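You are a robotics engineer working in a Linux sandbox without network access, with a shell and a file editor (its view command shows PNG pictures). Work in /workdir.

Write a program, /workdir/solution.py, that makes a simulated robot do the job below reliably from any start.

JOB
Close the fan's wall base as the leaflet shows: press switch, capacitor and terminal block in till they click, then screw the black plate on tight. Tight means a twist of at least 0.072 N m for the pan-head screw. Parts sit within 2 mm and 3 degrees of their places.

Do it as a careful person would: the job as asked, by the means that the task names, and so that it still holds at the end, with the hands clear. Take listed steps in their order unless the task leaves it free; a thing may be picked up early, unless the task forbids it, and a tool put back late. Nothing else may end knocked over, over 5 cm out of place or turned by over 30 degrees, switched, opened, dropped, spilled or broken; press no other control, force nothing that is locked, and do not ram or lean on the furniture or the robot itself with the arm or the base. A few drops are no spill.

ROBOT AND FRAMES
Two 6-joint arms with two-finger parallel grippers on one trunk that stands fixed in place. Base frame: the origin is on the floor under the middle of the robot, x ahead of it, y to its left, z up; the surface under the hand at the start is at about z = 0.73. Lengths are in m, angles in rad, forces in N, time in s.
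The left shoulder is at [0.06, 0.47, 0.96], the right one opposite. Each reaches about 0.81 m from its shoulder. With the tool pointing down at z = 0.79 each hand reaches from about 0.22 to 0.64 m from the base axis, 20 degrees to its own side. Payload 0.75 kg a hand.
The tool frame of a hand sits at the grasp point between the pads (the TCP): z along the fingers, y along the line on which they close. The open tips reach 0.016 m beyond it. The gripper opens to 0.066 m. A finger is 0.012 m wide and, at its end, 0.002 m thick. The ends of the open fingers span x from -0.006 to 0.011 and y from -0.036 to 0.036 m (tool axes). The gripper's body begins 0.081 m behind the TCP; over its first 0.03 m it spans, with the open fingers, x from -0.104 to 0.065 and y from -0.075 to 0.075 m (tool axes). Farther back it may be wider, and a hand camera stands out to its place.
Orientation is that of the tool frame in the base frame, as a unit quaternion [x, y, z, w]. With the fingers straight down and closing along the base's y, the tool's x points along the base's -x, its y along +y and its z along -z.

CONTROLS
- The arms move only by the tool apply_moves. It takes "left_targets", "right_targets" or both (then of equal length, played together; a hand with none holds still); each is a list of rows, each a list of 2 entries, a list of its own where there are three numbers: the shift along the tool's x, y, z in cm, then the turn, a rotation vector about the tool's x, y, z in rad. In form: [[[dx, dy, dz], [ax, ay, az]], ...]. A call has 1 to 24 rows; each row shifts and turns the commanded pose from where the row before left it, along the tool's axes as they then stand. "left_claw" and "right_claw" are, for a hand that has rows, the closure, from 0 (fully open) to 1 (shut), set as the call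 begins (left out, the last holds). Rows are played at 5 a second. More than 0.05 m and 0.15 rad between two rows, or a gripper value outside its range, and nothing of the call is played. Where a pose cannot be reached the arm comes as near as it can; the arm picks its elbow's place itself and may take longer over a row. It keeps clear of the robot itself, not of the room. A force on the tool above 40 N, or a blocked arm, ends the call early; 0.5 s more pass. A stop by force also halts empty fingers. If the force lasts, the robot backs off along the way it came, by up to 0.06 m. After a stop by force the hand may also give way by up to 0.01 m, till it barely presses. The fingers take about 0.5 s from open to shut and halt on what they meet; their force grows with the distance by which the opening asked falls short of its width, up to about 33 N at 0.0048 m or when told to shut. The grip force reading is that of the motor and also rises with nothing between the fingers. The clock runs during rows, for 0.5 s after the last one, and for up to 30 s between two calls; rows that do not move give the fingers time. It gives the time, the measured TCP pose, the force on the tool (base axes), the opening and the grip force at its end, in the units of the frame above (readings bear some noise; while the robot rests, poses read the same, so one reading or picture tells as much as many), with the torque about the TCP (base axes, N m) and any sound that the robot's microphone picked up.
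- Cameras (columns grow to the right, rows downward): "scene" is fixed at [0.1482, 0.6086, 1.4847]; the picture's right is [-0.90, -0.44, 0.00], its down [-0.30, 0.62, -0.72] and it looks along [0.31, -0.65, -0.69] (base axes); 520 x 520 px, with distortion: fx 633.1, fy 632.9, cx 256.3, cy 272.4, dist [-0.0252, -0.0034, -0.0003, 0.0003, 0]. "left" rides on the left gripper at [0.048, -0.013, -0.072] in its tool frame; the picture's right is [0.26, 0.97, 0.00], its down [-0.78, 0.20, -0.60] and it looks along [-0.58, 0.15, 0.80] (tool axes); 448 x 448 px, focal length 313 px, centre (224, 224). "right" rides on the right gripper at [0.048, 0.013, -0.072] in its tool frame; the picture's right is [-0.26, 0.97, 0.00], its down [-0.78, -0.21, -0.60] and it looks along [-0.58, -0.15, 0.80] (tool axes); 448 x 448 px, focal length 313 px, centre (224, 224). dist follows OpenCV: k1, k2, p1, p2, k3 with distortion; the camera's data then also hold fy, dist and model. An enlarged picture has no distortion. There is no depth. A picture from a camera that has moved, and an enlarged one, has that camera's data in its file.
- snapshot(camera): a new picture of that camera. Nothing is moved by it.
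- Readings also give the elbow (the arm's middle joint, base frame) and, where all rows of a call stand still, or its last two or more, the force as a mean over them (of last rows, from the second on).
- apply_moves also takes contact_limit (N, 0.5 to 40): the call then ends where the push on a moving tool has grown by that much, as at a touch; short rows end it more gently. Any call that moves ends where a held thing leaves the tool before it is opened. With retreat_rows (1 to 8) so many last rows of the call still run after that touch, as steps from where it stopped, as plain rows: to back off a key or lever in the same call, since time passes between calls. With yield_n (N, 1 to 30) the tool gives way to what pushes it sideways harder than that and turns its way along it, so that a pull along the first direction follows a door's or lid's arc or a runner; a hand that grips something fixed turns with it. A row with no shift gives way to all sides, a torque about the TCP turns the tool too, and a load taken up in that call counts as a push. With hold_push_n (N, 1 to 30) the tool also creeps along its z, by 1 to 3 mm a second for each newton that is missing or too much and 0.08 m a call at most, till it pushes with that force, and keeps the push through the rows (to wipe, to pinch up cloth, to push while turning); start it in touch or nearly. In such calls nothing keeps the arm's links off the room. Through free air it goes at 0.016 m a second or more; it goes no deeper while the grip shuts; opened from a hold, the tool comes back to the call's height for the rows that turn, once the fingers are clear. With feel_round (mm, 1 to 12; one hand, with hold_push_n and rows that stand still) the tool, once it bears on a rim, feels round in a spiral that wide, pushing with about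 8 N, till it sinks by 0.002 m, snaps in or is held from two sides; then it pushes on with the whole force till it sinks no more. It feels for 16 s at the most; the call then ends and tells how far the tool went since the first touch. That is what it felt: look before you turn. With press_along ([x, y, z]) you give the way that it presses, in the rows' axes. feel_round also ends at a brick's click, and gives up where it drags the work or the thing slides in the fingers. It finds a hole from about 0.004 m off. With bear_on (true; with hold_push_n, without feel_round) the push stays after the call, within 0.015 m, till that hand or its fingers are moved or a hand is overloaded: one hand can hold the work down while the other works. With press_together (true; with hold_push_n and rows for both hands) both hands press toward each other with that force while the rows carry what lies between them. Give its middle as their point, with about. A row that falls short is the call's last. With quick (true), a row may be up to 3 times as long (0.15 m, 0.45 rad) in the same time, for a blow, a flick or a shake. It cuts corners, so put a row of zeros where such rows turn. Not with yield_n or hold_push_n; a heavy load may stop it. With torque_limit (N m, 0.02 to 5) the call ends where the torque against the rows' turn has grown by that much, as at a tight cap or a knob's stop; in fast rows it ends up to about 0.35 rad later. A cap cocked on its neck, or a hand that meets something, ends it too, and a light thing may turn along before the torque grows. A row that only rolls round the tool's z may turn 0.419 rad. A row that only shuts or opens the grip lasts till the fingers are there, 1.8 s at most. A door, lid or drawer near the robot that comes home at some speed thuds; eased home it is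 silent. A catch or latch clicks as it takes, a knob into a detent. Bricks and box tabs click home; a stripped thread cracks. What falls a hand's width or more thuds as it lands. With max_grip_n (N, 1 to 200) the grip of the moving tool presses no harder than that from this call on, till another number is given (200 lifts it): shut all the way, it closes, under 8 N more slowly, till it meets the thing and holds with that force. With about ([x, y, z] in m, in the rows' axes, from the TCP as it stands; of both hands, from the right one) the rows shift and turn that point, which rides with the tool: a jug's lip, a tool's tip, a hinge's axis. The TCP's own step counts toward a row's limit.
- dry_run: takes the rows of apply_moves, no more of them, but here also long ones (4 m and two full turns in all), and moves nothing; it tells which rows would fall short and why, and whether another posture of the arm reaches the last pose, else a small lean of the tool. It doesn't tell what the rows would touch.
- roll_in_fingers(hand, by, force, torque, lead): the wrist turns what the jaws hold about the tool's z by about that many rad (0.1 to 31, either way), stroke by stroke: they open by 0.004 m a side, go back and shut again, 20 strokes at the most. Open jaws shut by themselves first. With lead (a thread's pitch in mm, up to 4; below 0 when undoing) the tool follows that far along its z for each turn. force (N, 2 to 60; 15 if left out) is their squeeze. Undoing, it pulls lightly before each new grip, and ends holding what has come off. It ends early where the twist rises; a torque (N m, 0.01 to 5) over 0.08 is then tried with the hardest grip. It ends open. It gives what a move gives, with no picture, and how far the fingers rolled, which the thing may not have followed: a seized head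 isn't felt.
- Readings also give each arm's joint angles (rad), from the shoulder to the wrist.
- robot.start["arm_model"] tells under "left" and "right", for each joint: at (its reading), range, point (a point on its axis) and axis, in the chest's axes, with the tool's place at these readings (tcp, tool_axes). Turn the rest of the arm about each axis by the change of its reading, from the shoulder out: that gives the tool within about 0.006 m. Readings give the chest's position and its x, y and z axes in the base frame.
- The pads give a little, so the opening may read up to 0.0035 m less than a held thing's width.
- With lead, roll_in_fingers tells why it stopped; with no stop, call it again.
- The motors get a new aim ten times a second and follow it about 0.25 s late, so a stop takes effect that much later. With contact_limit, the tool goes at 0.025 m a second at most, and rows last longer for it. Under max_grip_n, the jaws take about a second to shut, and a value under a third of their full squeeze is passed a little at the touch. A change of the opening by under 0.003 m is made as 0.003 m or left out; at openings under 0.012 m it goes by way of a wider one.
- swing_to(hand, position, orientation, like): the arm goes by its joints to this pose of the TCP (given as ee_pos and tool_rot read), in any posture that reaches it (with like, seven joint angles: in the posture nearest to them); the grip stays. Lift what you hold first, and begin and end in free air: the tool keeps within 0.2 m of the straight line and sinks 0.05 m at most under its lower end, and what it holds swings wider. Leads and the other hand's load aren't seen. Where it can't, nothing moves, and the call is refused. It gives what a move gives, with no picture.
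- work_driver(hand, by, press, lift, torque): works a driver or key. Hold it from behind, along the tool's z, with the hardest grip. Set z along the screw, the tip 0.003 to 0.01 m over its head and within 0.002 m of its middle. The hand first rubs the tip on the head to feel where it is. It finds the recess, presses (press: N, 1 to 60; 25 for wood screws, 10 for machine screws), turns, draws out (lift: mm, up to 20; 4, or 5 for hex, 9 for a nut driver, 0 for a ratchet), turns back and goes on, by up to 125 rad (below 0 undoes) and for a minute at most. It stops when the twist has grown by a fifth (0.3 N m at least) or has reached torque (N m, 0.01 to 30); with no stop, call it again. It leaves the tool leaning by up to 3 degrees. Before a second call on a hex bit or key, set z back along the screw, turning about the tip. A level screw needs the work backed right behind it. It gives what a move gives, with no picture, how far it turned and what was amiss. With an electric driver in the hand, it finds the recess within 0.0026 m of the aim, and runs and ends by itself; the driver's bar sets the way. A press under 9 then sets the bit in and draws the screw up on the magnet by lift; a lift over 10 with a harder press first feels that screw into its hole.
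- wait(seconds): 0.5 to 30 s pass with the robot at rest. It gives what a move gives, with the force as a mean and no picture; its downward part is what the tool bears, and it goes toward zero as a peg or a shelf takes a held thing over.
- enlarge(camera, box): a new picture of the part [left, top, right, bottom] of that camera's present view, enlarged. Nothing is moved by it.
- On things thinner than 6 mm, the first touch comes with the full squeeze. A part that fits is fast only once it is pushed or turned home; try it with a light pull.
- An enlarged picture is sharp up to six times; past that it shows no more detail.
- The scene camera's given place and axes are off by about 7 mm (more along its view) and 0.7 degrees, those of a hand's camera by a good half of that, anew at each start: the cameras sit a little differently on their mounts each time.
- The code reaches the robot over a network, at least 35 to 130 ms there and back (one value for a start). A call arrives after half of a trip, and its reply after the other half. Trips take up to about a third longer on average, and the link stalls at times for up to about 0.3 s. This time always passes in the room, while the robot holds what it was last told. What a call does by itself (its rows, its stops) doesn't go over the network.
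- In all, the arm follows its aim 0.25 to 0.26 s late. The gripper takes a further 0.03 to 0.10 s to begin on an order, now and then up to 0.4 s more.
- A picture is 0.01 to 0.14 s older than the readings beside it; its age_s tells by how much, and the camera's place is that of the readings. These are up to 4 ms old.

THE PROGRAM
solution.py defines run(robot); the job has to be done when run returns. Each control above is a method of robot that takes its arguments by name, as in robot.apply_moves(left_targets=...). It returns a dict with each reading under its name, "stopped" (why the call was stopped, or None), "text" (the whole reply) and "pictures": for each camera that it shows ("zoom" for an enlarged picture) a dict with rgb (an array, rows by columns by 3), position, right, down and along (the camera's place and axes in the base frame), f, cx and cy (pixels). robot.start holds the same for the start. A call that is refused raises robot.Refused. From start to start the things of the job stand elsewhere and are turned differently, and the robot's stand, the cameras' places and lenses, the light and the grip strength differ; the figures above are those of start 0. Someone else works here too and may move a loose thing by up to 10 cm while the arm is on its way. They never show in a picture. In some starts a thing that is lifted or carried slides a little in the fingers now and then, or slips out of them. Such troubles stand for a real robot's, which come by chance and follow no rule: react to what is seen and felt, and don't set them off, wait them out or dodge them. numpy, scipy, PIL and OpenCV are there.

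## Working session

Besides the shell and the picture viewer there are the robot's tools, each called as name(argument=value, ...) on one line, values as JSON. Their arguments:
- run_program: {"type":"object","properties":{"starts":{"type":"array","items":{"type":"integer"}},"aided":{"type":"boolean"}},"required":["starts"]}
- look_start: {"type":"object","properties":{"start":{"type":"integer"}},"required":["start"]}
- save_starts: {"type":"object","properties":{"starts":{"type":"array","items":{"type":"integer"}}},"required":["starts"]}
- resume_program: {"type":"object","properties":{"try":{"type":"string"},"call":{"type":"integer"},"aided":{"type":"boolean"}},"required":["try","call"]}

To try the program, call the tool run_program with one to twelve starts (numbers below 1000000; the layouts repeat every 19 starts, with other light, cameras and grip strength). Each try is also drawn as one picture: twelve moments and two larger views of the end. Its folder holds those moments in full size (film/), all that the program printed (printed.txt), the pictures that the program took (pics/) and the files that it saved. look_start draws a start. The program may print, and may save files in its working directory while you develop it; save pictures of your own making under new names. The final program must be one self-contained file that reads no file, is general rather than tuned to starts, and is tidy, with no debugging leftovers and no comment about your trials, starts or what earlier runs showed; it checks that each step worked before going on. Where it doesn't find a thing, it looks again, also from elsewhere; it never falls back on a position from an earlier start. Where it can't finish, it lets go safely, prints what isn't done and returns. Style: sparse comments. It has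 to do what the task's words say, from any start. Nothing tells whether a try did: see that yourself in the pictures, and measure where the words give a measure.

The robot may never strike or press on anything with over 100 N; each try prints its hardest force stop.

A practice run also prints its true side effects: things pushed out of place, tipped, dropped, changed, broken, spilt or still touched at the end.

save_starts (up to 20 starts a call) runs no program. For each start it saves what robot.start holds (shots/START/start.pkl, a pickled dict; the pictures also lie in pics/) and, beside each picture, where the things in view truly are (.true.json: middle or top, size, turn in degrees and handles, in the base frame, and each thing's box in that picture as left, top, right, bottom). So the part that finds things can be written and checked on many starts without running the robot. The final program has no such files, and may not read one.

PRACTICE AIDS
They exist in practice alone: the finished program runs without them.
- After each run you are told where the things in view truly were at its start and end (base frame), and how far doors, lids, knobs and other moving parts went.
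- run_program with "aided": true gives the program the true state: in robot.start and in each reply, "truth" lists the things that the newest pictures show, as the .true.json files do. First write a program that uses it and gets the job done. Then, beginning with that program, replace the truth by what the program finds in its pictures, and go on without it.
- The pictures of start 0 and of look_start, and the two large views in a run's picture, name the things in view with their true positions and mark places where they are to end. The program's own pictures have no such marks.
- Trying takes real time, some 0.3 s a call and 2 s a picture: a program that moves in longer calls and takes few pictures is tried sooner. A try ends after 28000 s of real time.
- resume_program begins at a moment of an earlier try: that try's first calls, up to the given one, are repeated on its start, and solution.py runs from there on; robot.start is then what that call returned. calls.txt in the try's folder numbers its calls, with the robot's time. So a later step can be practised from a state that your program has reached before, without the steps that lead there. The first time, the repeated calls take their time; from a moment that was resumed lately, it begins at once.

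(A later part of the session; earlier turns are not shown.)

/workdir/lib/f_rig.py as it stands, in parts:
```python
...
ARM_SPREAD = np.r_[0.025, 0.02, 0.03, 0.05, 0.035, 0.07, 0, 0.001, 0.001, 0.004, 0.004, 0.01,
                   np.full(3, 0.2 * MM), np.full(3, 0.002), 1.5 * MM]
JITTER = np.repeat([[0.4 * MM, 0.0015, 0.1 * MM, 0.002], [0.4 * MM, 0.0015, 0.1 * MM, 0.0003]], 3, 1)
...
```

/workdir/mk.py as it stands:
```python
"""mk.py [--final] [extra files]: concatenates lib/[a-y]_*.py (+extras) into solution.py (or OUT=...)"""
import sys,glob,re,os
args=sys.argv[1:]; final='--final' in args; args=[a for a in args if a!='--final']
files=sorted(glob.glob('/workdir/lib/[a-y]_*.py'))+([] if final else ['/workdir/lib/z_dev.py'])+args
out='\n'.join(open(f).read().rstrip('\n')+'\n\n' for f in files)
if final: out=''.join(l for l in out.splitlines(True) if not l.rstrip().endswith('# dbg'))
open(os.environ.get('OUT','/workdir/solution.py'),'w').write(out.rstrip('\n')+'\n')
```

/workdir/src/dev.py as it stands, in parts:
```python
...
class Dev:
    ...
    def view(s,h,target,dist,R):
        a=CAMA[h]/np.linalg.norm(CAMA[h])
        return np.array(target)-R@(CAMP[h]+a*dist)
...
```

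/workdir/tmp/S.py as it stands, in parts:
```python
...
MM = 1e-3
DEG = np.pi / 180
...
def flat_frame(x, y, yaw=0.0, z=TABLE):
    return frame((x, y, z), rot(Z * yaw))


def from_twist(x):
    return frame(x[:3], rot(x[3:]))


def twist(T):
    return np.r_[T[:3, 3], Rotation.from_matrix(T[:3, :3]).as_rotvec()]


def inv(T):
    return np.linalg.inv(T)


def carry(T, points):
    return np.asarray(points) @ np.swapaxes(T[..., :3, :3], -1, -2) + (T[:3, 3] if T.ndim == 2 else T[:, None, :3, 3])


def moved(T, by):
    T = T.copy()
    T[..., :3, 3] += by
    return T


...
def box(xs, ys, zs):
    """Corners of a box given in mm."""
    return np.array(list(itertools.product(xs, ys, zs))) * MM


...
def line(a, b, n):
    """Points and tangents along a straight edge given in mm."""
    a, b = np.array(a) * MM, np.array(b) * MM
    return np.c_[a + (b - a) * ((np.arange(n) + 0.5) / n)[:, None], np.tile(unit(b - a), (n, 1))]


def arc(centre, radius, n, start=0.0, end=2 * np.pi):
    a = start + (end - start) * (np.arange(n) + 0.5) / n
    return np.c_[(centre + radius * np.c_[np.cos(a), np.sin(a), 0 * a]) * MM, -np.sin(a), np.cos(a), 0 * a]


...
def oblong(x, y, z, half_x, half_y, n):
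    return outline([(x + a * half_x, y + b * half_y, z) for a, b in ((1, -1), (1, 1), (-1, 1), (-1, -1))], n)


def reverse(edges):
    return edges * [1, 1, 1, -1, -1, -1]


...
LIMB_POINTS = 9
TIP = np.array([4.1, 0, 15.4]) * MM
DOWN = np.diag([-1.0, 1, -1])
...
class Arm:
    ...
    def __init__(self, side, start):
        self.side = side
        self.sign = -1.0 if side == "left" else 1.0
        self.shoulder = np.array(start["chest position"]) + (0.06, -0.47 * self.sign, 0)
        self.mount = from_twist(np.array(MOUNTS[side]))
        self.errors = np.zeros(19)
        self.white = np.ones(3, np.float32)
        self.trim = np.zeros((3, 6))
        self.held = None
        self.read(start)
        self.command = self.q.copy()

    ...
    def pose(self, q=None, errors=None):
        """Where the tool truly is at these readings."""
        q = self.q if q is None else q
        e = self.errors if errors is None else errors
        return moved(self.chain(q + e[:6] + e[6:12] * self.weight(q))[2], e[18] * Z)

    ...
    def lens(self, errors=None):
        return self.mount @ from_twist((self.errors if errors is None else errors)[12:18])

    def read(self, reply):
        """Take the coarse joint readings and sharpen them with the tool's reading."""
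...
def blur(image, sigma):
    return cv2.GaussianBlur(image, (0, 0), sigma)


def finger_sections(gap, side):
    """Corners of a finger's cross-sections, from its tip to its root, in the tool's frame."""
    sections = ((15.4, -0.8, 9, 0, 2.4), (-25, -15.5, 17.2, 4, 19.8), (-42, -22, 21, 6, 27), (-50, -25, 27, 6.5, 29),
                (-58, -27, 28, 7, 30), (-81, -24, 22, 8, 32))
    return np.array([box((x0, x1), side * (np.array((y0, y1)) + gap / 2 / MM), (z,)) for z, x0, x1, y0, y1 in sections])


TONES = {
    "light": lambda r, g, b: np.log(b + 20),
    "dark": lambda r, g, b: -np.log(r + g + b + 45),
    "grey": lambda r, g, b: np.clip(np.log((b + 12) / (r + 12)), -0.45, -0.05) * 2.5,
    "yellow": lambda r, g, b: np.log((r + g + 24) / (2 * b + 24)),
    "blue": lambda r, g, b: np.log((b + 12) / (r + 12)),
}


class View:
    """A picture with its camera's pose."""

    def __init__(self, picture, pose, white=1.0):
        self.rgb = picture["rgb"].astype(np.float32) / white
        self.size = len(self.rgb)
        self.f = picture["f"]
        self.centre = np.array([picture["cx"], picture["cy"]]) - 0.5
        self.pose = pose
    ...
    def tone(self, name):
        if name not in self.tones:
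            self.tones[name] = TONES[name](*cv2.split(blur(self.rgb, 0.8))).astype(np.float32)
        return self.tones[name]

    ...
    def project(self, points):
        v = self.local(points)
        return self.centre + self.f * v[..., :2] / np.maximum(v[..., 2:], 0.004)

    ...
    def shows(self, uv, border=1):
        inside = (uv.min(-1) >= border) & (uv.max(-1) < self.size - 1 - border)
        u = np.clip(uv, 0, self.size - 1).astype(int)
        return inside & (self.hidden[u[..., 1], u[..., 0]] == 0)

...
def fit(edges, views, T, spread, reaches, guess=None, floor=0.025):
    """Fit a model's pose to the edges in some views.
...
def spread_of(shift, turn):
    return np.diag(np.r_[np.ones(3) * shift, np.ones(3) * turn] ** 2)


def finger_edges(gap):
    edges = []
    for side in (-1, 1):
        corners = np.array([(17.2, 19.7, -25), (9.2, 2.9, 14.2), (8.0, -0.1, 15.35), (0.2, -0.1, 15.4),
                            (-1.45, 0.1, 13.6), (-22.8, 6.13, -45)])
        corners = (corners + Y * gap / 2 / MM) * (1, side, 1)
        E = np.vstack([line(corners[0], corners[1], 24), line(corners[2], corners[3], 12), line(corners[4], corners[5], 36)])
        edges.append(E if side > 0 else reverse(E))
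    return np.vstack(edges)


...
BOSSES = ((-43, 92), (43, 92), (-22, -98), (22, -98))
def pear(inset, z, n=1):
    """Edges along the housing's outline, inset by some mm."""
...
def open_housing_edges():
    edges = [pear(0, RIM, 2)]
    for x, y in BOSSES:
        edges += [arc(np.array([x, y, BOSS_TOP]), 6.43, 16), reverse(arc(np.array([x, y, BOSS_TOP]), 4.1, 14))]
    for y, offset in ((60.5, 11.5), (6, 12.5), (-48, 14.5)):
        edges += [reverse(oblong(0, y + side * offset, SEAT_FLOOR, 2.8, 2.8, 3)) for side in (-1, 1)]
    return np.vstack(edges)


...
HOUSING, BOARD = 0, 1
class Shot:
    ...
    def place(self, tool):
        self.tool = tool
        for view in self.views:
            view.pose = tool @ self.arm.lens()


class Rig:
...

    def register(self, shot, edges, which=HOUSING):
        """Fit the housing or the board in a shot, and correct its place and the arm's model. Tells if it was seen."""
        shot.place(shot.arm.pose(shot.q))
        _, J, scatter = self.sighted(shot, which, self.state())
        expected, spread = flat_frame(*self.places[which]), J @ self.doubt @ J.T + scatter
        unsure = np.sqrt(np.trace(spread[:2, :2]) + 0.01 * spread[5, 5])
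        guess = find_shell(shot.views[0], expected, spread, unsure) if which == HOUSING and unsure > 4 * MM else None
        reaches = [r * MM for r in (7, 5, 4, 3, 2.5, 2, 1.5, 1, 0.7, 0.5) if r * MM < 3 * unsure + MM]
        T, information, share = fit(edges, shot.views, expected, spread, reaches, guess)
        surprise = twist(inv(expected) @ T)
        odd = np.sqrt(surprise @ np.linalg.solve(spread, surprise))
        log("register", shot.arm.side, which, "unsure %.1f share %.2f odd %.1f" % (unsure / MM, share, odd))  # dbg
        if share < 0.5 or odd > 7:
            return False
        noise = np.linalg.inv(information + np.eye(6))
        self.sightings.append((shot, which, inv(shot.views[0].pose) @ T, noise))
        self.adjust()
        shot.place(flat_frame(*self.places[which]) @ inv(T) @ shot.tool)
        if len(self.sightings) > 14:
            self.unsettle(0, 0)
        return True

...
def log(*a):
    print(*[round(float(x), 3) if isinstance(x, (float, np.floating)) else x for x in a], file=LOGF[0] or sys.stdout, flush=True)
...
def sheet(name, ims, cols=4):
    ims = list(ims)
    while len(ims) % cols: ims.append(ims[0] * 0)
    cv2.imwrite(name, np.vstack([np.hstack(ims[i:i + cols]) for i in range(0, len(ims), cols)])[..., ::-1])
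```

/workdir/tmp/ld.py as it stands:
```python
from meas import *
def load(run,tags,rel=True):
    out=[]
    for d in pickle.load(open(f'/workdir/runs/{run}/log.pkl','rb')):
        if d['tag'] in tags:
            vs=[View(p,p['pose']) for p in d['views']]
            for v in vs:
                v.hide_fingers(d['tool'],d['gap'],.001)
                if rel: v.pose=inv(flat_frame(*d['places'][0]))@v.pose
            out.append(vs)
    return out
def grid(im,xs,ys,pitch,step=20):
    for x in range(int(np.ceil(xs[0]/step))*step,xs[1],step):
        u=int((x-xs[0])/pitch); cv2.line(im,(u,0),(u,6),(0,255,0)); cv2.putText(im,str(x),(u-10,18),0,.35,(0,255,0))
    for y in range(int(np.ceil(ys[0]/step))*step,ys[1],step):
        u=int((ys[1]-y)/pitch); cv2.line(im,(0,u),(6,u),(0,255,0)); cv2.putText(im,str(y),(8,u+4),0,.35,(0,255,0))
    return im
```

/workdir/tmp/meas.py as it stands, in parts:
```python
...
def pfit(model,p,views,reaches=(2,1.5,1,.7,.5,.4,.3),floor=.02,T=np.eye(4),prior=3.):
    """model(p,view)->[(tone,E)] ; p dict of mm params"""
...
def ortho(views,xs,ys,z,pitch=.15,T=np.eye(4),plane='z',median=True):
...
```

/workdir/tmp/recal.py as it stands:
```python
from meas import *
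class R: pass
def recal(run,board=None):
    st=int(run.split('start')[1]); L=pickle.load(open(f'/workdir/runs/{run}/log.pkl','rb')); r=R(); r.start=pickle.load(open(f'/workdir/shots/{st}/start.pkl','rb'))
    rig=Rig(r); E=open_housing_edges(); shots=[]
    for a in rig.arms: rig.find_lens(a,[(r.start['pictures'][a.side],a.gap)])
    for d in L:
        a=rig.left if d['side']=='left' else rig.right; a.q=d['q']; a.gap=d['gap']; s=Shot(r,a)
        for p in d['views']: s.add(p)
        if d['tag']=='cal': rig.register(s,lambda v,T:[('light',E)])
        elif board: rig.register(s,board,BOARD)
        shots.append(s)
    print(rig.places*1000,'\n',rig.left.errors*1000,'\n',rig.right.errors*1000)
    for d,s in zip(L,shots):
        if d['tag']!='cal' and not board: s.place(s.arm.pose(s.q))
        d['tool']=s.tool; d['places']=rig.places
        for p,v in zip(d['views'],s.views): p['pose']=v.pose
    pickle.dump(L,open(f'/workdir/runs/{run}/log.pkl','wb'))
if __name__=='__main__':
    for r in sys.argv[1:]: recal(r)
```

View /workdir/tmp/out.png

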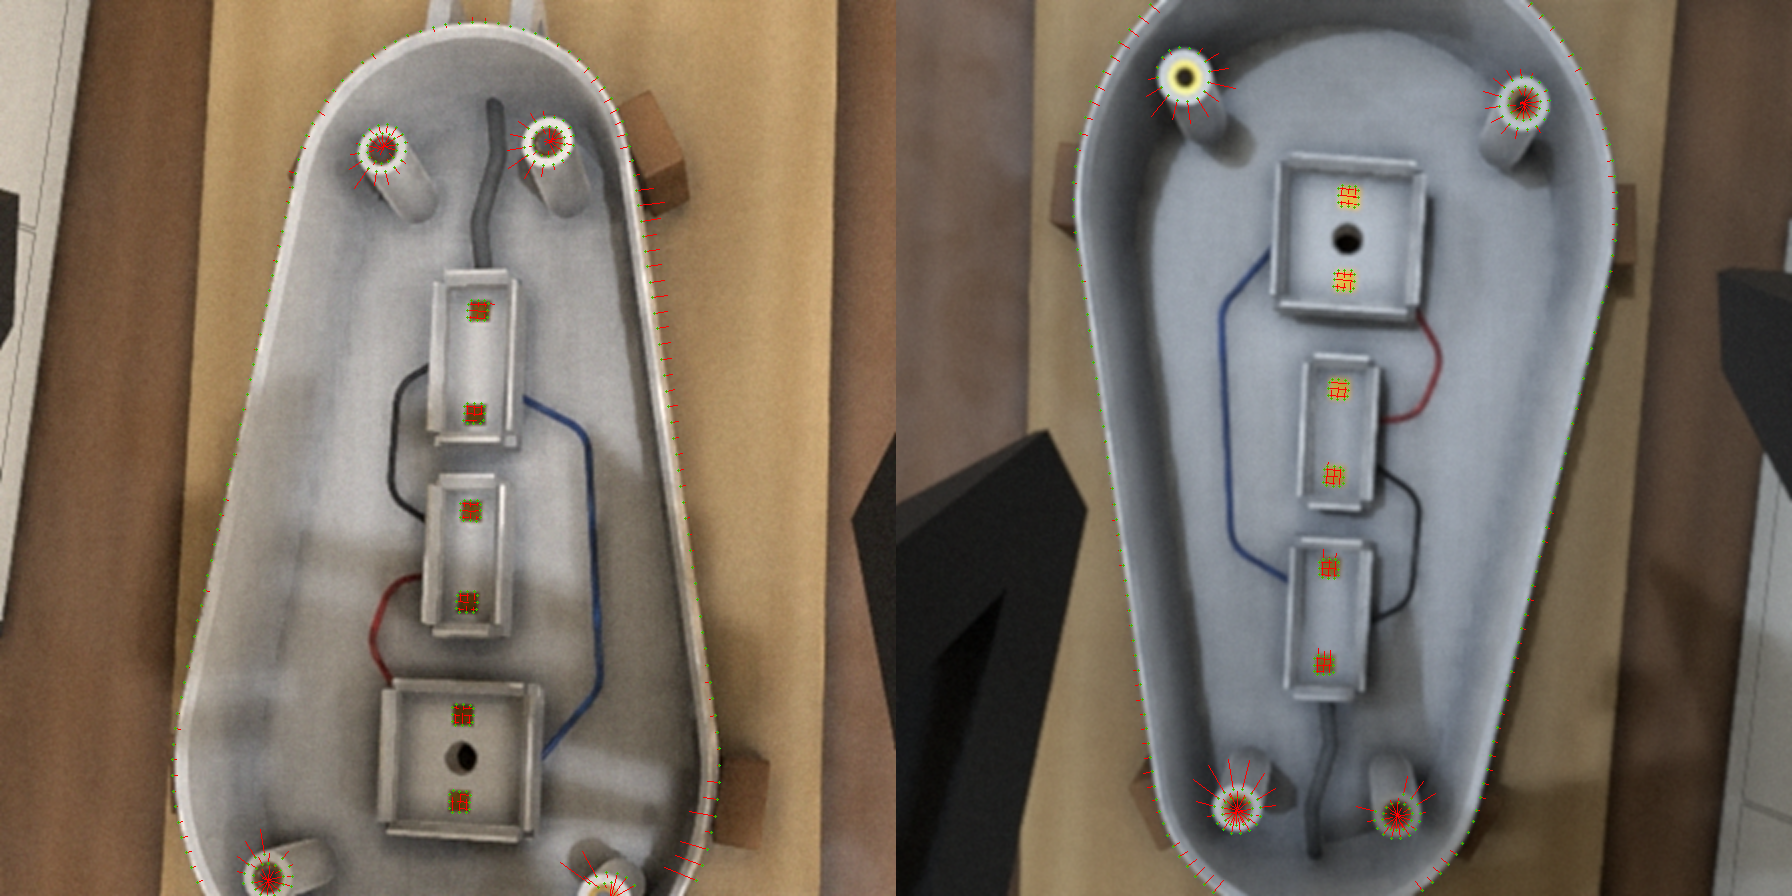

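```bash
cd /workdir; python - <<'E'
s=open('lib/c_vision.py').read()
a=s.index("TONES = {"); b=s.index("class View")
s=s[:a]+'''TONES = {
    "light": lambda r, g, b, level: b / level,
    "dark": lambda r, g, b, level: -(r + g + b) / 3 / level,
    "grey": lambda r, g, b, level: np.clip(np.log((b + 12) / (r + 12)), -0.45, -0.05) * 2.5,
    "yellow": lambda r, g, b, level: (r + g - 2.8 * b) / 2 / level,
    "blue": lambda r, g, b, level: (b - r) / level,
}


'''+s[b:]
s=s.replace("TONES[name](*cv2.split(blur(self.rgb, 0.8))).astype(np.float32)","TONES[name](*cv2.split(blur(self.rgb, 0.8)), blur(self.rgb.mean(2), 9) + 15)")
open('lib/c_vision.py','w').write(s)
E
OUT=tmp/S.py python mk.py; cat > tmp/t12.py <<'E'
from ld import *
import S
E=open_housing_edges()
def hm(p,v):
    e=[pear(p['in'],p['rim'],2)]
    for x,y in ((-p['wx'],p['wy']),(p['wx'],p['wy']),(-p['nx'],p['ny']),(p['nx'],p['ny'])):
        e+=[arc(np.array([x,y,p['bt']]),p['R'],16),reverse(arc(np.array([x,y,p['bt']]),p['r'],14))]
    for y,o in ((60.5,11.5),(6,12.5),(-48,14.5)): e+=[reverse(oblong(0,y+s*o,p['z'],p['h'],p['h'],3)) for s in (-1,1)]
    return [('light',np.vstack(e))]
p0={'in':0,'rim':62,'wx':43,'wy':92,'nx':22,'ny':-98,'bt':57,'R':6.5,'r':4,'z':30,'h':3}
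for gam in (1,1.5,2.2):
  S.TONES['light']=lambda r,g,b,l:(b/l)**gam/gam
  for run in ('011_start0','011_start2','011_start12'):
    L=load(run,('cal',))
    for side,LL in (('R',L[1:6]),('L',L[7:])):
        V=[]
        for vs in LL:
            T,_,sh=fit(lambda v,T:hm(p0,v),vs[1:],np.eye(4),spread_of(.003,.01),np.array([3,2,1.5,1,.7,.5])*MM)
            if sh>.7: vs[1].pose=inv(T)@vs[1].pose; V.append(vs[1])
        print(gam,run[4:],side,len(V),end=' '); pfit(hm,p0,V,(1,.7,.5))
E
python tmp/t12.py | tr -d "'"
```

```text
1 start0 R 0 {in: 0.0, rim: 62.0, wx: 43.0, wy: 92.0, nx: 22.0, ny: -98.0, bt: 57.0, R: 6.5, r: 4.0, z: 30.0, h: 3.0} share 0.00
1 start0 L 5 {in: -0.03, rim: 62.02, wx: 42.96, wy: 91.99, nx: 22.0, ny: -97.96, bt: 56.96, R: 6.53, r: 4.02, z: 29.96, h: 2.92} share 0.99
1 start2 R 5 {in: -0.03, rim: 62.01, wx: 42.97, wy: 91.96, nx: 21.98, ny: -97.96, bt: 56.99, R: 6.53, r: 4.03, z: 29.95, h: 2.91} share 0.99
1 start2 L 5 {in: -0.02, rim: 62.01, wx: 42.95, wy: 92.0, nx: 21.97, ny: -97.96, bt: 57.0, R: 6.53, r: 3.97, z: 29.99, h: 2.89} share 0.97
1 start12 R 1 {in: -0.02, rim: 62.0, wx: 42.92, wy: 91.92, nx: 21.97, ny: -97.97, bt: 57.06, R: 6.52, r: 3.96, z: 29.94, h: 2.91} share 1.00
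1 start12 L 3 {in: -0.03, rim: 62.0, wx: 42.95, wy: 91.97, nx: 22.0, ny: -97.92, bt: 57.02, R: 6.58, r: 3.95, z: 29.82, h: 2.8} share 0.98
1.5 start0 R 0 {in: 0.0, rim: 62.0, wx: 43.0, wy: 92.0, nx: 22.0, ny: -98.0, bt: 57.0, R: 6.5, r: 4.0, z: 30.0, h: 3.0} share 0.00
1.5 start0 L 5 {in: -0.02, rim: 62.01, wx: 42.97, wy: 92.0, nx: 21.99, ny: -97.96, bt: 56.99, R: 6.49, r: 4.1, z: 30.0, h: 3.02} share 0.99
1.5 start2 R 5 {in: -0.02, rim: 62.0, wx: 42.98, wy: 91.98, nx: 21.99, ny: -97.98, bt: 57.0, R: 6.48, r: 4.12, z: 29.99, h: 3.0} share 0.99
1.5 start2 L 5 {in: -0.02, rim: 61.99, wx: 42.96, wy: 92.01, nx: 21.98, ny: -97.98, bt: 57.01, R: 6.49, r: 4.06, z: 30.02, h: 3.01} share 0.97
1.5 start12 R 1 {in: -0.01, rim: 61.99, wx: 42.95, wy: 91.92, nx: 21.98, ny: -97.97, bt: 57.06, R: 6.47, r: 4.06, z: 29.97, h: 3.0} share 1.00
1.5 start12 L 3 {in: -0.02, rim: 62.0, wx: 42.95, wy: 91.97, nx: 22.0, ny: -97.93, bt: 57.07, R: 6.52, r: 4.06, z: 29.94, h: 2.94} share 0.98
2.2 start0 R 0 {in: 0.0, rim: 62.0, wx: 43.0, wy: 92.0, nx: 22.0, ny: -98.0, bt: 57.0, R: 6.5, r: 4.0, z: 30.0, h: 3.0} share 0.00
2.2 start0 L 5 {in: -0.01, rim: 61.99, wx: 42.98, wy: 92.02, nx: 21.99, ny: -97.98, bt: 57.04, R: 6.44, r: 4.19, z: 30.04, h: 3.11} share 0.99
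2.2 start2 R 5 {in: -0.01, rim: 61.99, wx: 42.99, wy: 91.99, nx: 22.0, ny: -98.01, bt: 57.04, R: 6.43, r: 4.22, z: 30.02, h: 3.11} share 0.98
2.2 start2 L 5 {in: -0.01, rim: 61.97, wx: 42.98, wy: 92.04, nx: 21.99, ny: -98.0, bt: 57.04, R: 6.43, r: 4.16, z: 30.06, h: 3.11} share 0.97
2.2 start12 R 2 {in: -0.01, rim: 62.0, wx: 43.01, wy: 91.91, nx: 22.01, ny: -98.03, bt: 57.02, R: 6.42, r: 4.19, z: 30.0, h: 3.1} share 0.97
2.2 start12 L 3 {in: -0.01, rim: 61.97, wx: 42.97, wy: 91.99, nx: 22.0, ny: -97.96, bt: 57.11, R: 6.45, r: 4.17, z: 29.99, h: 3.08} share 0.98
```

```bash
cd /workdir; sed -i 's|"light": lambda r, g, b, level: b / level,|"light": lambda r, g, b, level: (b / level) ** 1.3,|; s|-(r + g + b) / 3 / level,|-((r + g + b) / 3 / level) ** 1.3,|' lib/c_vision.py; sed -i 's/6.43, 16/6.5, 16/; s/4.1, 14/4, 14/; s/2.8, 2.8, 3/3, 3, 3/' lib/d_things.py; OUT=tmp/S.py python mk.py
python - <<'E'
s=open('tmp/recal.py').read()
s=s.replace("if d['tag']!='cal' and not board: s.place(s.arm.pose(s.q))","s.place(s.arm.pose(s.q))")
open('tmp/recal.py','w').write(s)
E
python tmp/recal.py 011_start0 011_start2 011_start12 010_start12 | sed 's/register //g; s/unsure //g; s/share //g' | tr '\n' ';' | sed 's/lens left/\n/g'
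```

```text
 [ 1.15  0.93 -6.08  4.13  2.21  7.4 ] 1.0;lens right [-0.26  0.21  0.64 -1.51 -2.5  11.74] 0.788;right 0 148.0 0.91 odd 1.6;right 0 4.4 0.92 odd 1.9;right 0 5.0 0.99 odd 2.3;right 0 1.4 0.91 odd 1.8;right 0 1.0 0.97 odd 1.7;right 0 0.9 0.96 odd 1.9;left 0 42.4 0.98 odd 1.1;left 0 1.3 1.00 odd 1.5;left 0 3.4 0.99 odd 2.0;left 0 1.4 0.98 odd 3.0;left 0 1.0 0.98 odd 1.1;left 0 0.9 1.00 odd 1.0;[[505.84 -44.77   2.18]; [505.84 -44.78   2.18]] ; [ 10.06   9.14 -12.58 -16.84  34.97   8.19   0.    -0.09   0.02  -1.85   0.16  -0.83  -0.18   0.13   0.13  -0.86  -3.07  -1.17  -0.45] ; [ 14.46   7.14   6.94 -45.34  25.4  -89.66   0.    -0.5   -0.22   0.29  -4.    -0.6    0.04   0.12   0.09  -0.07   1.93   1.11   0.32];
 [-3.25  0.98  7.22 -2.98 -3.97  1.18] 1.0;lens right [ 1.59  0.71 -5.19 -9.92 -4.38 -3.22] 1.0;right 0 148.1 0.96 odd 1.5;right 0 5.2 0.97 odd 1.2;right 0 4.6 1.00 odd 0.8;right 0 1.4 0.98 odd 1.3;right 0 1.0 0.99 odd 1.1;right 0 0.9 0.98 odd 0.9;left 0 40.8 0.99 odd 1.7;left 0 2.5 0.99 odd 1.2;left 0 2.5 0.98 odd 2.3;left 0 1.1 0.92 odd 2.2;left 0 1.0 0.96 odd 1.5;left 0 0.9 0.95 odd 0.7;[[ 517.97 -194.06   -2.35]; [ 517.96 -194.05   -2.34]] ; [  9.05  10.88  -6.71 -19.08 -40.31  47.37   0.    -0.49  -0.12   0.8   -0.81   0.16  -0.06   0.15   0.08  -0.15  -1.67  -0.87   0.41] ; [  8.84   5.51   1.52 -28.7  -31.68 -39.91   0.    -0.34  -0.14  -0.74  -3.52  -1.24   0.08   0.07   0.08  -0.74   2.07   1.01   0.2 ];
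 [-0.23 -2.27  0.95  4.4  -1.95  0.69] 1.0;lens right [ 3.33  3.07 -1.22 -3.8   2.01 -3.91] 0.903;right 0 148.1 0.94 odd 1.7;right 0 5.4 0.96 odd 1.5;right 0 4.3 0.99 odd 1.4;right 0 1.4 0.95 odd 2.1;right 0 1.0 0.99 odd 1.4;right 0 0.9 0.97 odd 1.8;left 0 41.3 0.91 odd 1.6;left 0 1.5 0.99 odd 1.6;left 0 3.1 0.99 odd 2.4;left 0 1.3 0.98 odd 2.9;left 0 1.0 0.97 odd 1.7;left 0 0.9 0.99 odd 1.2;[[554.36 -47.35  -9.26]; [554.35 -47.35  -9.24]] ; [ 19.4    5.76   4.58 -31.92   4.51  82.89   0.    -0.25  -0.17  -1.48  -2.48   1.3   -0.12   0.16   0.09  -0.86  -2.11  -0.94   0.9 ] ; [  5.26  13.46  -4.09 -41.94  62.33 -30.83   0.    -0.5   -0.2    0.17  -2.86   0.58   0.07   0.09   0.08  -0.73   1.95   1.03   1.26];
 [-0.23 -2.27  0.95  4.4  -1.95  0.69] 1.0;lens right [ 3.33  3.07 -1.22 -3.8   2.01 -3.91] 0.903;right 0 147.6 0.92 odd 1.6;right 0 6.5 0.97 odd 1.3;right 0 4.3 0.99 odd 1.0;right 0 1.3 0.97 odd 2.0;right 0 1.0 1.00 odd 0.9;right 0 0.9 0.98 odd 1.9;left 0 40.7 0.91 odd 1.8;left 0 1.4 0.98 odd 1.2;left 0 3.6 0.99 odd 3.3;left 0 1.3 0.92 odd 2.8;left 0 1.0 0.97 odd 1.5;left 0 0.9 0.99 odd 1.1;[[554.8  -47.4  -10.14]; [554.79 -47.4  -10.12]] ; [ 19.26   7.88   3.01 -32.57   5.13  80.64   0.    -0.36  -0.3   -1.44  -4.12   0.85  -0.07   0.09   0.11  -1.02  -2.09  -1.27   0.84] ; [  5.01   8.9   -3.38 -42.09  61.81 -30.6    0.    -0.08  -0.27  -0.91  -2.22  -1.41   0.06   0.12   0.12  -1.11   2.47   1.52   0.68];
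```

```bash
cd /workdir; python - <<'E'
s=open('lib/b_arm.py').read()
s=s.replace("return self.mount @ from_twist((self.errors if errors is None else errors)[12:18])","return moved(from_twist((self.errors if errors is None else errors)[12:18]) @ moved(self.mount, -TIP), TIP)")
open('lib/b_arm.py','w').write(s)
s=open('lib/f_rig.py').read()
s=s.replace("np.full(3, 0.2 * MM), np.full(3, 0.002), 1.5 * MM]","np.full(3, 0.3 * MM), np.full(3, 0.003), 1.5 * MM]")
open('lib/f_rig.py','w').write(s)
E
OUT=tmp/S.py python mk.py; python tmp/recal.py 011_start0 011_start2 011_start12 | grep -v -e register -e lens; cat > tmp/t8.py <<'E'
from ld import *
V=[v for r in ('011_start0','011_start2','011_start12') for vs in load(r,('parts',)) for v in vs]
def bm(p,v):
    c=v.pose[:3,3]/MM; e=[]
    if c[0]<p['x1']: e.append(line((p['x1'],100,p['z']),(p['x1'],400,p['z']),30))
    if c[0]>p['x0']: e.append(line((p['x0'],400,p['z']),(p['x0'],100,p['z']),30))
    if c[1]<p['y1']: e.append(line((90,p['y1'],p['z']),(-90,p['y1'],p['z']),20))
    h=[arc(np.array([p['sx'],p['sy']+40*i,p['sz']]),p['sr'],8) for i in range(4)]+[arc(np.array([p['tx'],p['ty'],p['tz']]),p['tr'],10)]
    return [('light',np.vstack(e+[np.zeros((0,6))])),('dark',np.vstack(h))]
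pfit(bm,dict(x0=-95,x1=95,y1=415.5,z=9,sx=-4.5,sy=195,sz=20,sr=2.6,tx=55,ty=190.5,tz=29,tr=3.8),V)
xs,ys=(-100,80),(120,420)
ims=[grid(ortho(V[::2],xs,ys,z,.33),xs,ys,.33,10) for z in (14,21)]
V=[v for r in ('011_start0','011_start2','011_start12') for vs in load(r,('cal',)) for v in vs[1:]]
xs,ys=(-90,90),(-155,145)
ims+=[grid(ortho(V,xs,ys,z,.33),xs,ys,.33,10) for z in (39,)]
sheet('tmp/out.png',ims,3)
E
python -W ignore tmp/t8.py
```

```text
[[505.65 -44.84   1.84]
 [505.65 -44.84   1.84]] 
 [ 10.34   8.59 -11.96 -16.85  34.82   7.3    0.    -0.08   0.04  -1.56   0.29  -0.86  -0.45  -0.33   0.06   3.13  -1.31   0.12  -0.39] 
 [ 14.66   6.35   7.99 -45.48  25.2  -89.33   0.    -0.5   -0.2    0.56  -3.86  -0.6   -0.32   0.08   0.01  -2.99  -0.12  -0.2    0.32]
[[ 517.78 -194.02   -2.32]
 [ 517.78 -194.01   -2.31]] 
 [  9.22  10.23  -5.51 -19.15 -40.46  47.16   0.    -0.51  -0.12   1.03  -0.78  -0.47  -0.32  -0.11  -0.03   2.3   -0.04  -0.04   0.4 ] 
 [  9.13   4.74   2.22 -28.82 -31.85 -40.03   0.    -0.31  -0.13  -0.59  -3.41  -1.21  -0.27   0.17   0.05  -2.42  -1.18  -0.14   0.23]
[[554.22 -47.26  -9.24]
 [554.21 -47.27  -9.21]] 
 [ 19.47   4.98   5.68 -31.96   4.35  82.39   0.    -0.24  -0.16  -1.    -2.43   1.13  -0.43  -0.21  -0.04   2.36  -0.82  -0.06   0.96] 
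 [  5.55  13.24  -3.59 -42.04  62.19 -30.89   0.    -0.52  -0.2    0.35  -2.88   0.55  -0.29   0.16   0.03  -2.32  -1.07  -0.12   1.29]
{'x0': -94.05, 'x1': 95.4, 'y1': 414.94, 'z': 8.13, 'sx': -3.78, 'sy': 194.91, 'sz': 17.85, 'sr': 2.53, 'tx': 56.08, 'ty': 189.85, 'tz': 28.25, 'tr': 3.87} share 0.45
```

View /workdir/tmp/out.png

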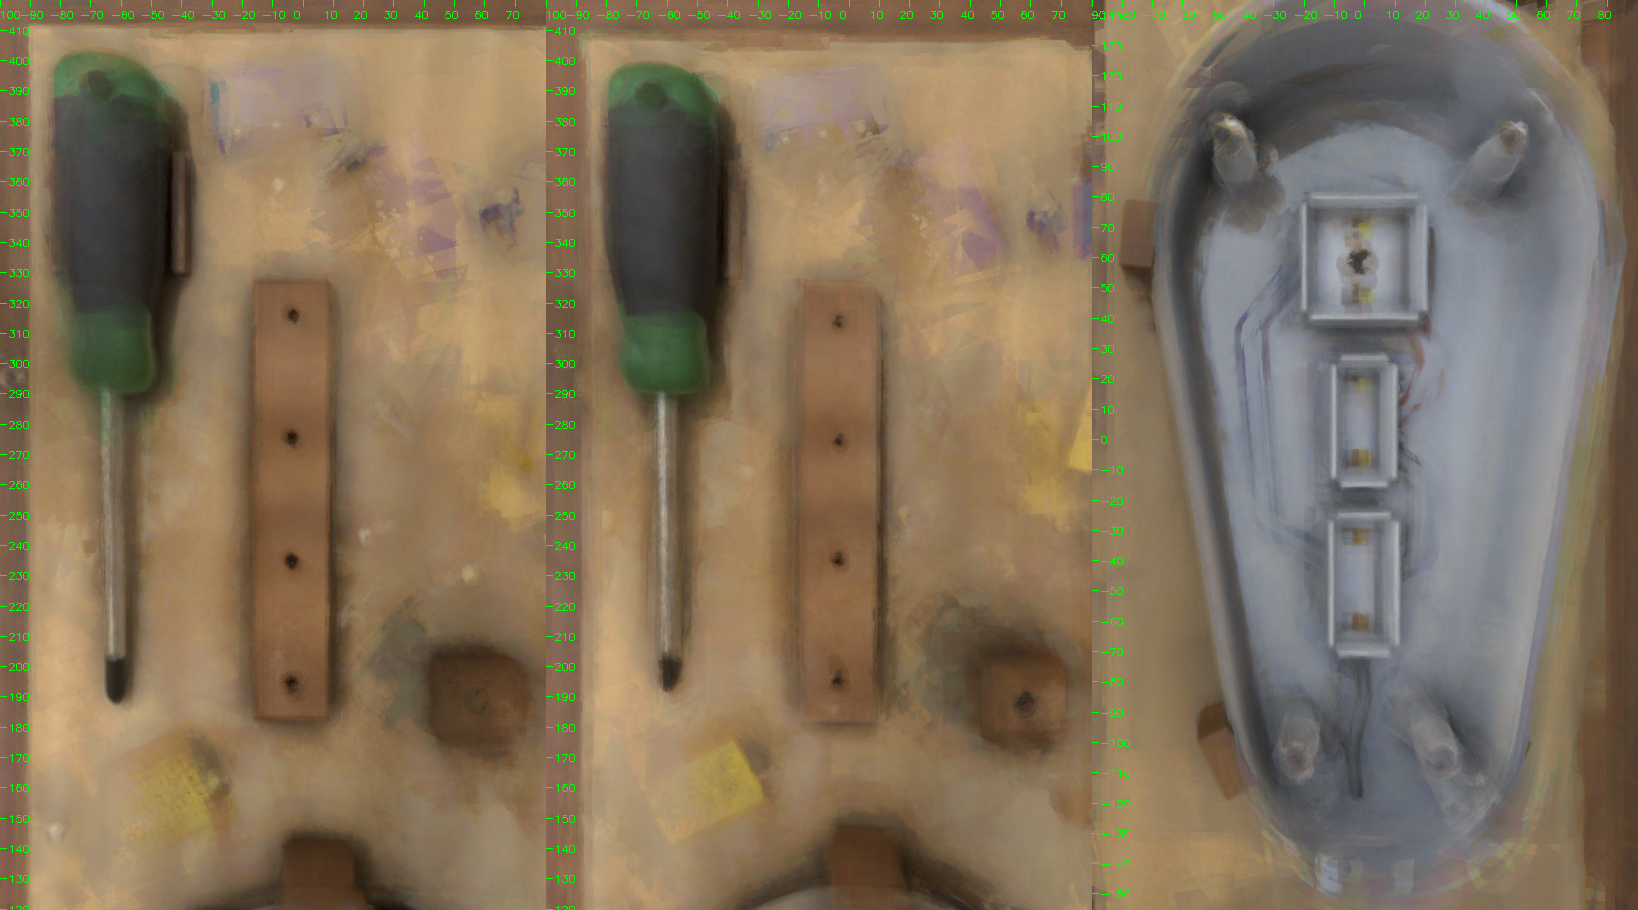

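```bash
cd /workdir; python - <<'E'
s=open('lib/b_arm.py').read()
s=s.replace("        self.errors = np.zeros(19)\n","        self.errors = np.r_[np.zeros(13), 0.2 * self.sign, 0, -3.3 * self.sign, -0.8, 0, 0] * 1e-3\n").replace("TIP = np.array([4.1, 0, 15.4])","TIP = np.array([3.7, 0, 15.4])")
open('lib/b_arm.py','w').write(s)
s=open('lib/c_vision.py').read()
s=s.replace("(15.4, -0.8, 9, 0, 2.4), (-25, -15.5, 17.2, 4, 19.8)","(15.4, -1.2, 8.6, 0, 2.4), (-25, -16, 16.8, 4, 19.8)")
s=s.replace("""[(17.2, 19.7, -25), (9.2, 2.9, 14.2), (8.0, -0.1, 15.35), (0.2, -0.1, 15.4),
                            (-1.45, 0.1, 13.6), (-22.8, 6.13, -45)]""","""[(16.8, 19.7, -25), (8.8, 2.9, 14.2), (7.6, -0.1, 15.35), (-0.2, -0.1, 15.4),
                            (-1.85, 0.1, 13.6), (-23.2, 6.13, -45)]""")
open('lib/c_vision.py','w').write(s)
s=open('lib/d_things.py').read()
s+='''

BOARD_TOP, STRIP_TOP, STAND_TOP = 9, 19, 29
PLANK = box((-95, 95), (-444.5, 415.5), (0, BOARD_TOP))
STRIP = box((-17.5, 7.5), (183, 328), (BOARD_TOP, STRIP_TOP))
STAND = box((42, 68), (177.5, 203.5), (BOARD_TOP, STAND_TOP))
STAND_HOLE = np.array([55, 190.5, STAND_TOP])


def board_edges(view, T):
    """The board's upper edges that face away from the camera, and the holes in its fixtures."""
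    rim = oblong(0, -14.5, BOARD_TOP, 95, 430, 70)
    rim = rim[(np.cross(Z, rim[:, 3:]) * (carry(inv(T), view.pose[:3, 3]) - rim[:, :3])).sum(1) > 0]
    holes = [arc(np.array([-5, 195.5 + 40 * i, STRIP_TOP]), 2.6, 10) for i in range(4)] + [arc(STAND_HOLE, 3.9, 12)]
    return [("light", rim[abs(rim[:, 1]) > 0.15]), ("dark", np.vstack(holes))]
'''
open('lib/d_things.py','w').write(s)
s=open('tmp/recal.py').read()
s=s.replace("elif board: rig.register(s,board,BOARD)","elif d['tag']=='parts': rig.register(s,board_edges,BOARD)")
open('tmp/recal.py','w').write(s)
E
OUT=tmp/S.py python mk.py; python tmp/recal.py 011_start0 011_start2 011_start12 | grep -v -e 'right 0' -e 'left 0'| sed 's/register left 1//g; s/unsure //g; s/share //g' | tr '\n' ';' | sed 's/lens left/\n/g'; cat > tmp/t8.py <<'E'
from ld import *
V=[v for r in ('011_start0','011_start2','011_start12') for vs in load(r,('parts',)) for v in vs]
def bm(p,v):
    c=v.pose[:3,3]/MM; e=[]
    if c[0]<p['x1']: e.append(line((p['x1'],100,p['z']),(p['x1'],400,p['z']),30))
    if c[0]>p['x0']: e.append(line((p['x0'],400,p['z']),(p['x0'],100,p['z']),30))
    if c[1]<p['y1']: e.append(line((90,p['y1'],p['z']),(-90,p['y1'],p['z']),20))
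    h=[arc(np.array([p['sx'],p['sy']+40*i,p['sz']]),p['sr'],8) for i in range(4)]+[arc(np.array([p['tx'],p['ty'],p['tz']]),p['tr'],10)]
    w=[]
    if c[0]<p['a1']: w.append(line((p['a1'],186,p['sz']),(p['a1'],325,p['sz']),30))
    if c[0]>p['a0']: w.append(line((p['a0'],325,p['sz']),(p['a0'],186,p['sz']),30))
    return [('light',np.vstack(e+[np.zeros((0,6))])),('dark',np.vstack(h+w))]
pfit(bm,dict(x0=-95,x1=95,y1=415.5,z=9,sx=-4.5,sy=195,sz=20,sr=2.6,tx=55,ty=190.5,tz=29,tr=3.8,a0=-17,a1=8),V)
E
python tmp/t8.py
```

```text
 [ 1.55  0.93 -6.08  4.11  2.2   7.37] 1.0;lens right [ 0.13  0.21  0.65 -1.65 -2.86 11.61] 0.788; 2.0 0.96 odd 1.3; 1.1 0.67 odd 1.0; 1.0 0.92 odd 1.5; 1.0 0.82 odd 1.6; 0.9 0.98 odd 1.1; 0.9 0.91 odd 1.3; 0.9 0.88 odd 1.8; 0.9 0.87 odd 1.3; 1.0 0.98 odd 1.8; 0.9 0.96 odd 1.3; 0.9 0.89 odd 1.6; 0.9 0.96 odd 1.1; 1.0 0.98 odd 1.2; 1.1 0.96 odd 1.2; 1.0 0.83 odd 2.1; 0.9 1.00 odd 0.7;[[505.39 -44.54  -2.45]; [505.99 -45.1   -2.66]] ; [ 10.57   8.35  -9.01 -17.21  34.1    2.71   0.    -0.14   0.02   1.25  -0.37   3.61  -0.52  -0.19   0.23   2.57   1.24   0.     0.75] ; [ 15.5    7.07   8.67 -45.84  25.18 -84.67   0.    -0.64  -0.26   0.46  -4.19  -0.65  -0.14   0.2    0.07  -4.98  -0.76  -0.16   0.33];
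 [-2.85  0.98  7.22 -2.97 -3.98  1.18] 1.0;lens right [ 1.99  0.71 -5.19 -9.94 -4.39 -3.24] 1.0; 2.0 0.98 odd 1.7; 1.1 0.95 odd 1.2; 1.0 0.96 odd 0.9; 0.8 0.94 odd 1.1; 0.9 0.90 odd 1.3; 0.9 0.92 odd 0.8; 0.9 0.88 odd 1.4; 0.8 0.91 odd 1.2; 1.0 0.96 odd 1.0; 1.3 0.90 odd 1.5; 1.0 0.90 odd 0.9; 0.8 0.96 odd 1.0; 0.9 1.00 odd 1.0; 1.1 0.97 odd 1.3; 1.0 0.96 odd 0.7; 0.9 1.00 odd 0.6;[[ 517.29 -193.3    -2.87]; [ 517.71 -193.96   -3.62]] ; [  9.28  -0.03  -2.11 -18.84 -40.4   46.29   0.     0.27   0.3    1.87  -0.01  -2.2   -0.24  -0.15   0.03   2.88   0.23  -0.1    1.05] ; [ 11.08   5.02   2.83 -29.47 -31.91 -37.56   0.    -0.42  -0.18  -0.64  -3.81  -1.26  -0.07   0.26   0.1   -3.7   -1.25  -0.09   0.24];
 [ 0.17 -2.27  0.95  4.38 -1.96  0.68] 0.992;lens right [ 3.73  3.07 -1.22 -3.79  2.05 -3.9 ] 0.903; 1.9 0.78 odd 1.8; 1.1 0.65 odd 2.1; 1.0 0.78 odd 2.2; 0.9 0.88 odd 1.6; 0.9 0.82 odd 1.6; 0.9 0.76 odd 1.9; 0.9 0.75 odd 2.9; 0.8 0.90 odd 1.7; 0.9 0.98 odd 1.3; 0.9 0.84 odd 0.8; 0.9 0.81 odd 2.0; 0.8 0.87 odd 1.4; 0.9 1.00 odd 1.3; 1.0 0.98 odd 1.7; 1.0 0.71 odd 1.4; 0.9 1.00 odd 0.8;[[553.27 -46.08  -9.71]; [553.07 -46.76 -10.86]] ; [ 19.6  -11.39   7.38 -32.61   4.11  82.36   0.     1.04   1.38   0.25  -1.37   1.27  -0.5   -0.15  -0.13   2.6    0.27  -0.16   1.42] ; [  8.12  14.07  -3.53 -42.35  62.33 -28.07   0.    -0.6   -0.25   0.34  -3.13   0.49  -0.08   0.24   0.08  -3.57  -1.1   -0.07   1.44];{'x0': -94.14, 'x1': 95.16, 'y1': 414.59, 'z': 9.39, 'sx': -4.38, 'sy': 194.85, 'sz': 18.63, 'sr': 2.57, 'tx': 55.56, 'ty': 189.84, 'tz': 29.36, 'tr': 3.95, 'a0': -17.13, 'a1': 8.47} share 0.57
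```

```bash
cd /workdir; sed -i 's/(-444.5, 415.5)/(-445, 415)/; s/box((-17.5, 7.5), (183, 328)/box((-18, 8), (182.5, 327.5)/; s/(177.5, 203.5)/(177, 203)/; s/\[55, 190.5, STAND_TOP\]/[55, 190, STAND_TOP]/; s/oblong(0, -14.5, BOARD_TOP/oblong(0, -15, BOARD_TOP/; s/195.5 + 40/195 + 40/' lib/d_things.py; OUT=tmp/S.py python mk.py; cat > tmp/t13.py <<'E'
from ld import *
ims=[];ALL=[]
for r,(x,y,yaw) in (('011_start0',(-32,-261,176)),('011_start2',(-89,-252,-4)),('011_start12',(0,-310,-90))):
    L=load(r,('plate',)); V=[v for vs in L for v in vs]; best=[]
    for flip in (0,180):
        T=flat_frame(x*MM,y*MM,(yaw+90+flip)*DEG,(9-57)*MM)
        def ed(v,T): return [('dark',pear(3.5,60))]
        best.append(fit(ed,V,T,spread_of(.004,[.003,.003,.03]),np.array([6,4,3,2,1.5,1])*MM))
    T,_,sh=max(best,key=lambda b:b[2]); print(twist(T)*1000,sh)
    for vs in L:
        T2,_,sh=fit(ed,vs,T,spread_of(.0007,.002),np.array([1.5,1,.7,.5])*MM)
        for v in vs: v.pose=inv(T2)@v.pose; v.tones={}; ALL.append(v)
pickle.dump(ALL,open('tmp/pv.pkl','wb'))
xs,ys=(-70,70),(-130,130)
ims=[grid((np.clip(ortho(ALL,xs,ys,z,.3)/255*2.5,0,1)**.7*255).astype(np.uint8),xs,ys,.3,10) for z in (60,75)]
v=ALL[-3]; ims.append(cv2.resize((np.clip(v.rgb/255*2.5,0,1)**.7*255).astype(np.uint8),(867,867))[:ims[0].shape[0]])
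cv2.imwrite('tmp/out.png',np.hstack(ims)[...,::-1])
E
python -W ignore tmp/t13.py
```

```text
[  -33.49  -260.95   -49.89    -3.11     2.01 -1638.52] 0.8502994011976048
[ -84.27 -252.72  -43.58   -0.52   -1.15 1503.57] 0.5
[   1.03 -310.07  -47.81    0.29   -2.62    2.28] 0.9258373205741627
```

View /workdir/tmp/out.png

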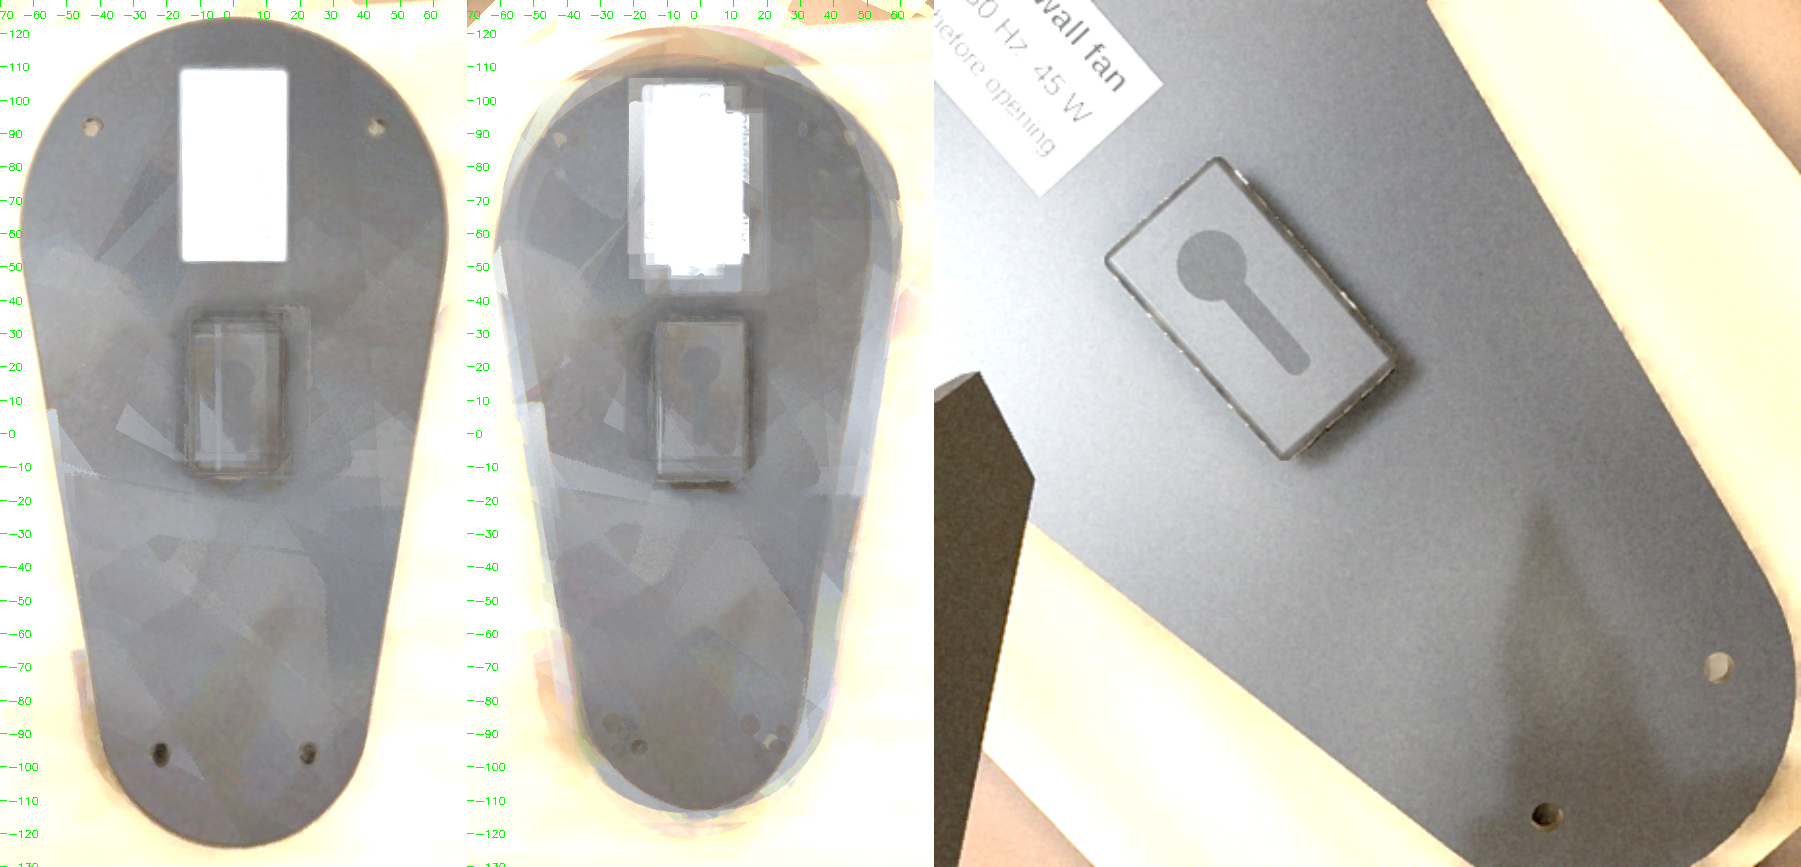

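```bash
cd /workdir; cat > tmp/t14.py <<'E'
from ld import *
V=pickle.load(open('tmp/pv.pkl','rb')); V=V[:8]+V[16:]
def pm(p,v):
    c=v.pose[:3,3]
    top=pear(p['in'],p['z']); bot=pear(p['in'],p['zb']); far=(np.cross(Z,pear(3.5,60)[:,3:])*(c-pear(3.5,60)[:,:3])).sum(1)>0
    return [('dark',np.vstack([top[far],bot[~far]])),('light',oblong(p['lx'],p['ly'],p['lz'],p['hx'],p['hy'],12))]
p=dict(z=60,zb=57,lx=0,ly=80.5,lz=60,hx=16,hy=28.5); p['in']=3.5
for it in range(3):
    for v in V:
        T,_,sh=fit(lambda v,T:pm(p,v),[v],np.eye(4),spread_of(.0007,.002),np.array([1,.7,.5])*MM); v.pose=inv(T)@v.pose
    p=pfit(pm,p,V,(1,.7,.5,.4))
def hm(p,v): return [('light',np.vstack([arc(np.array([x,y,p['z']]),p['r'],12) for x,y in BOSSES[:2]]))]
pfit(hm,dict(z=59,r=3),[v for v in V if v.f>400],(1,.7,.5,.4))
ims=[]
for v in V:
    for x,y in BOSSES:
        P=np.array([x,y,60])*MM
        if v.f>400 and v.shows(v.project(P),20): ims.append(ortho([v],(x-6,x+6),(y-6,y+6),60,.08))
cv2.imwrite('tmp/out.png',np.hstack([(np.clip(i/255*2,0,1)**.7*255).astype(np.uint8) for i in ims[:11]])[...,::-1])
E
python -W ignore tmp/t14.py
```

```text
{'z': 60.02, 'zb': 57.52, 'lx': 0.04, 'ly': 80.34, 'lz': 60.19, 'hx': 15.56, 'hy': 28.38, 'in': 3.49} share 0.84
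{'z': 60.0, 'zb': 57.74, 'lx': 0.12, 'ly': 80.23, 'lz': 60.33, 'hx': 15.32, 'hy': 28.31, 'in': 3.47} share 0.93
{'z': 59.98, 'zb': 57.83, 'lx': 0.14, 'ly': 80.17, 'lz': 60.37, 'hx': 15.25, 'hy': 28.27, 'in': 3.44} share 0.95
{'z': 59.77, 'r': 2.7} share 0.33
```

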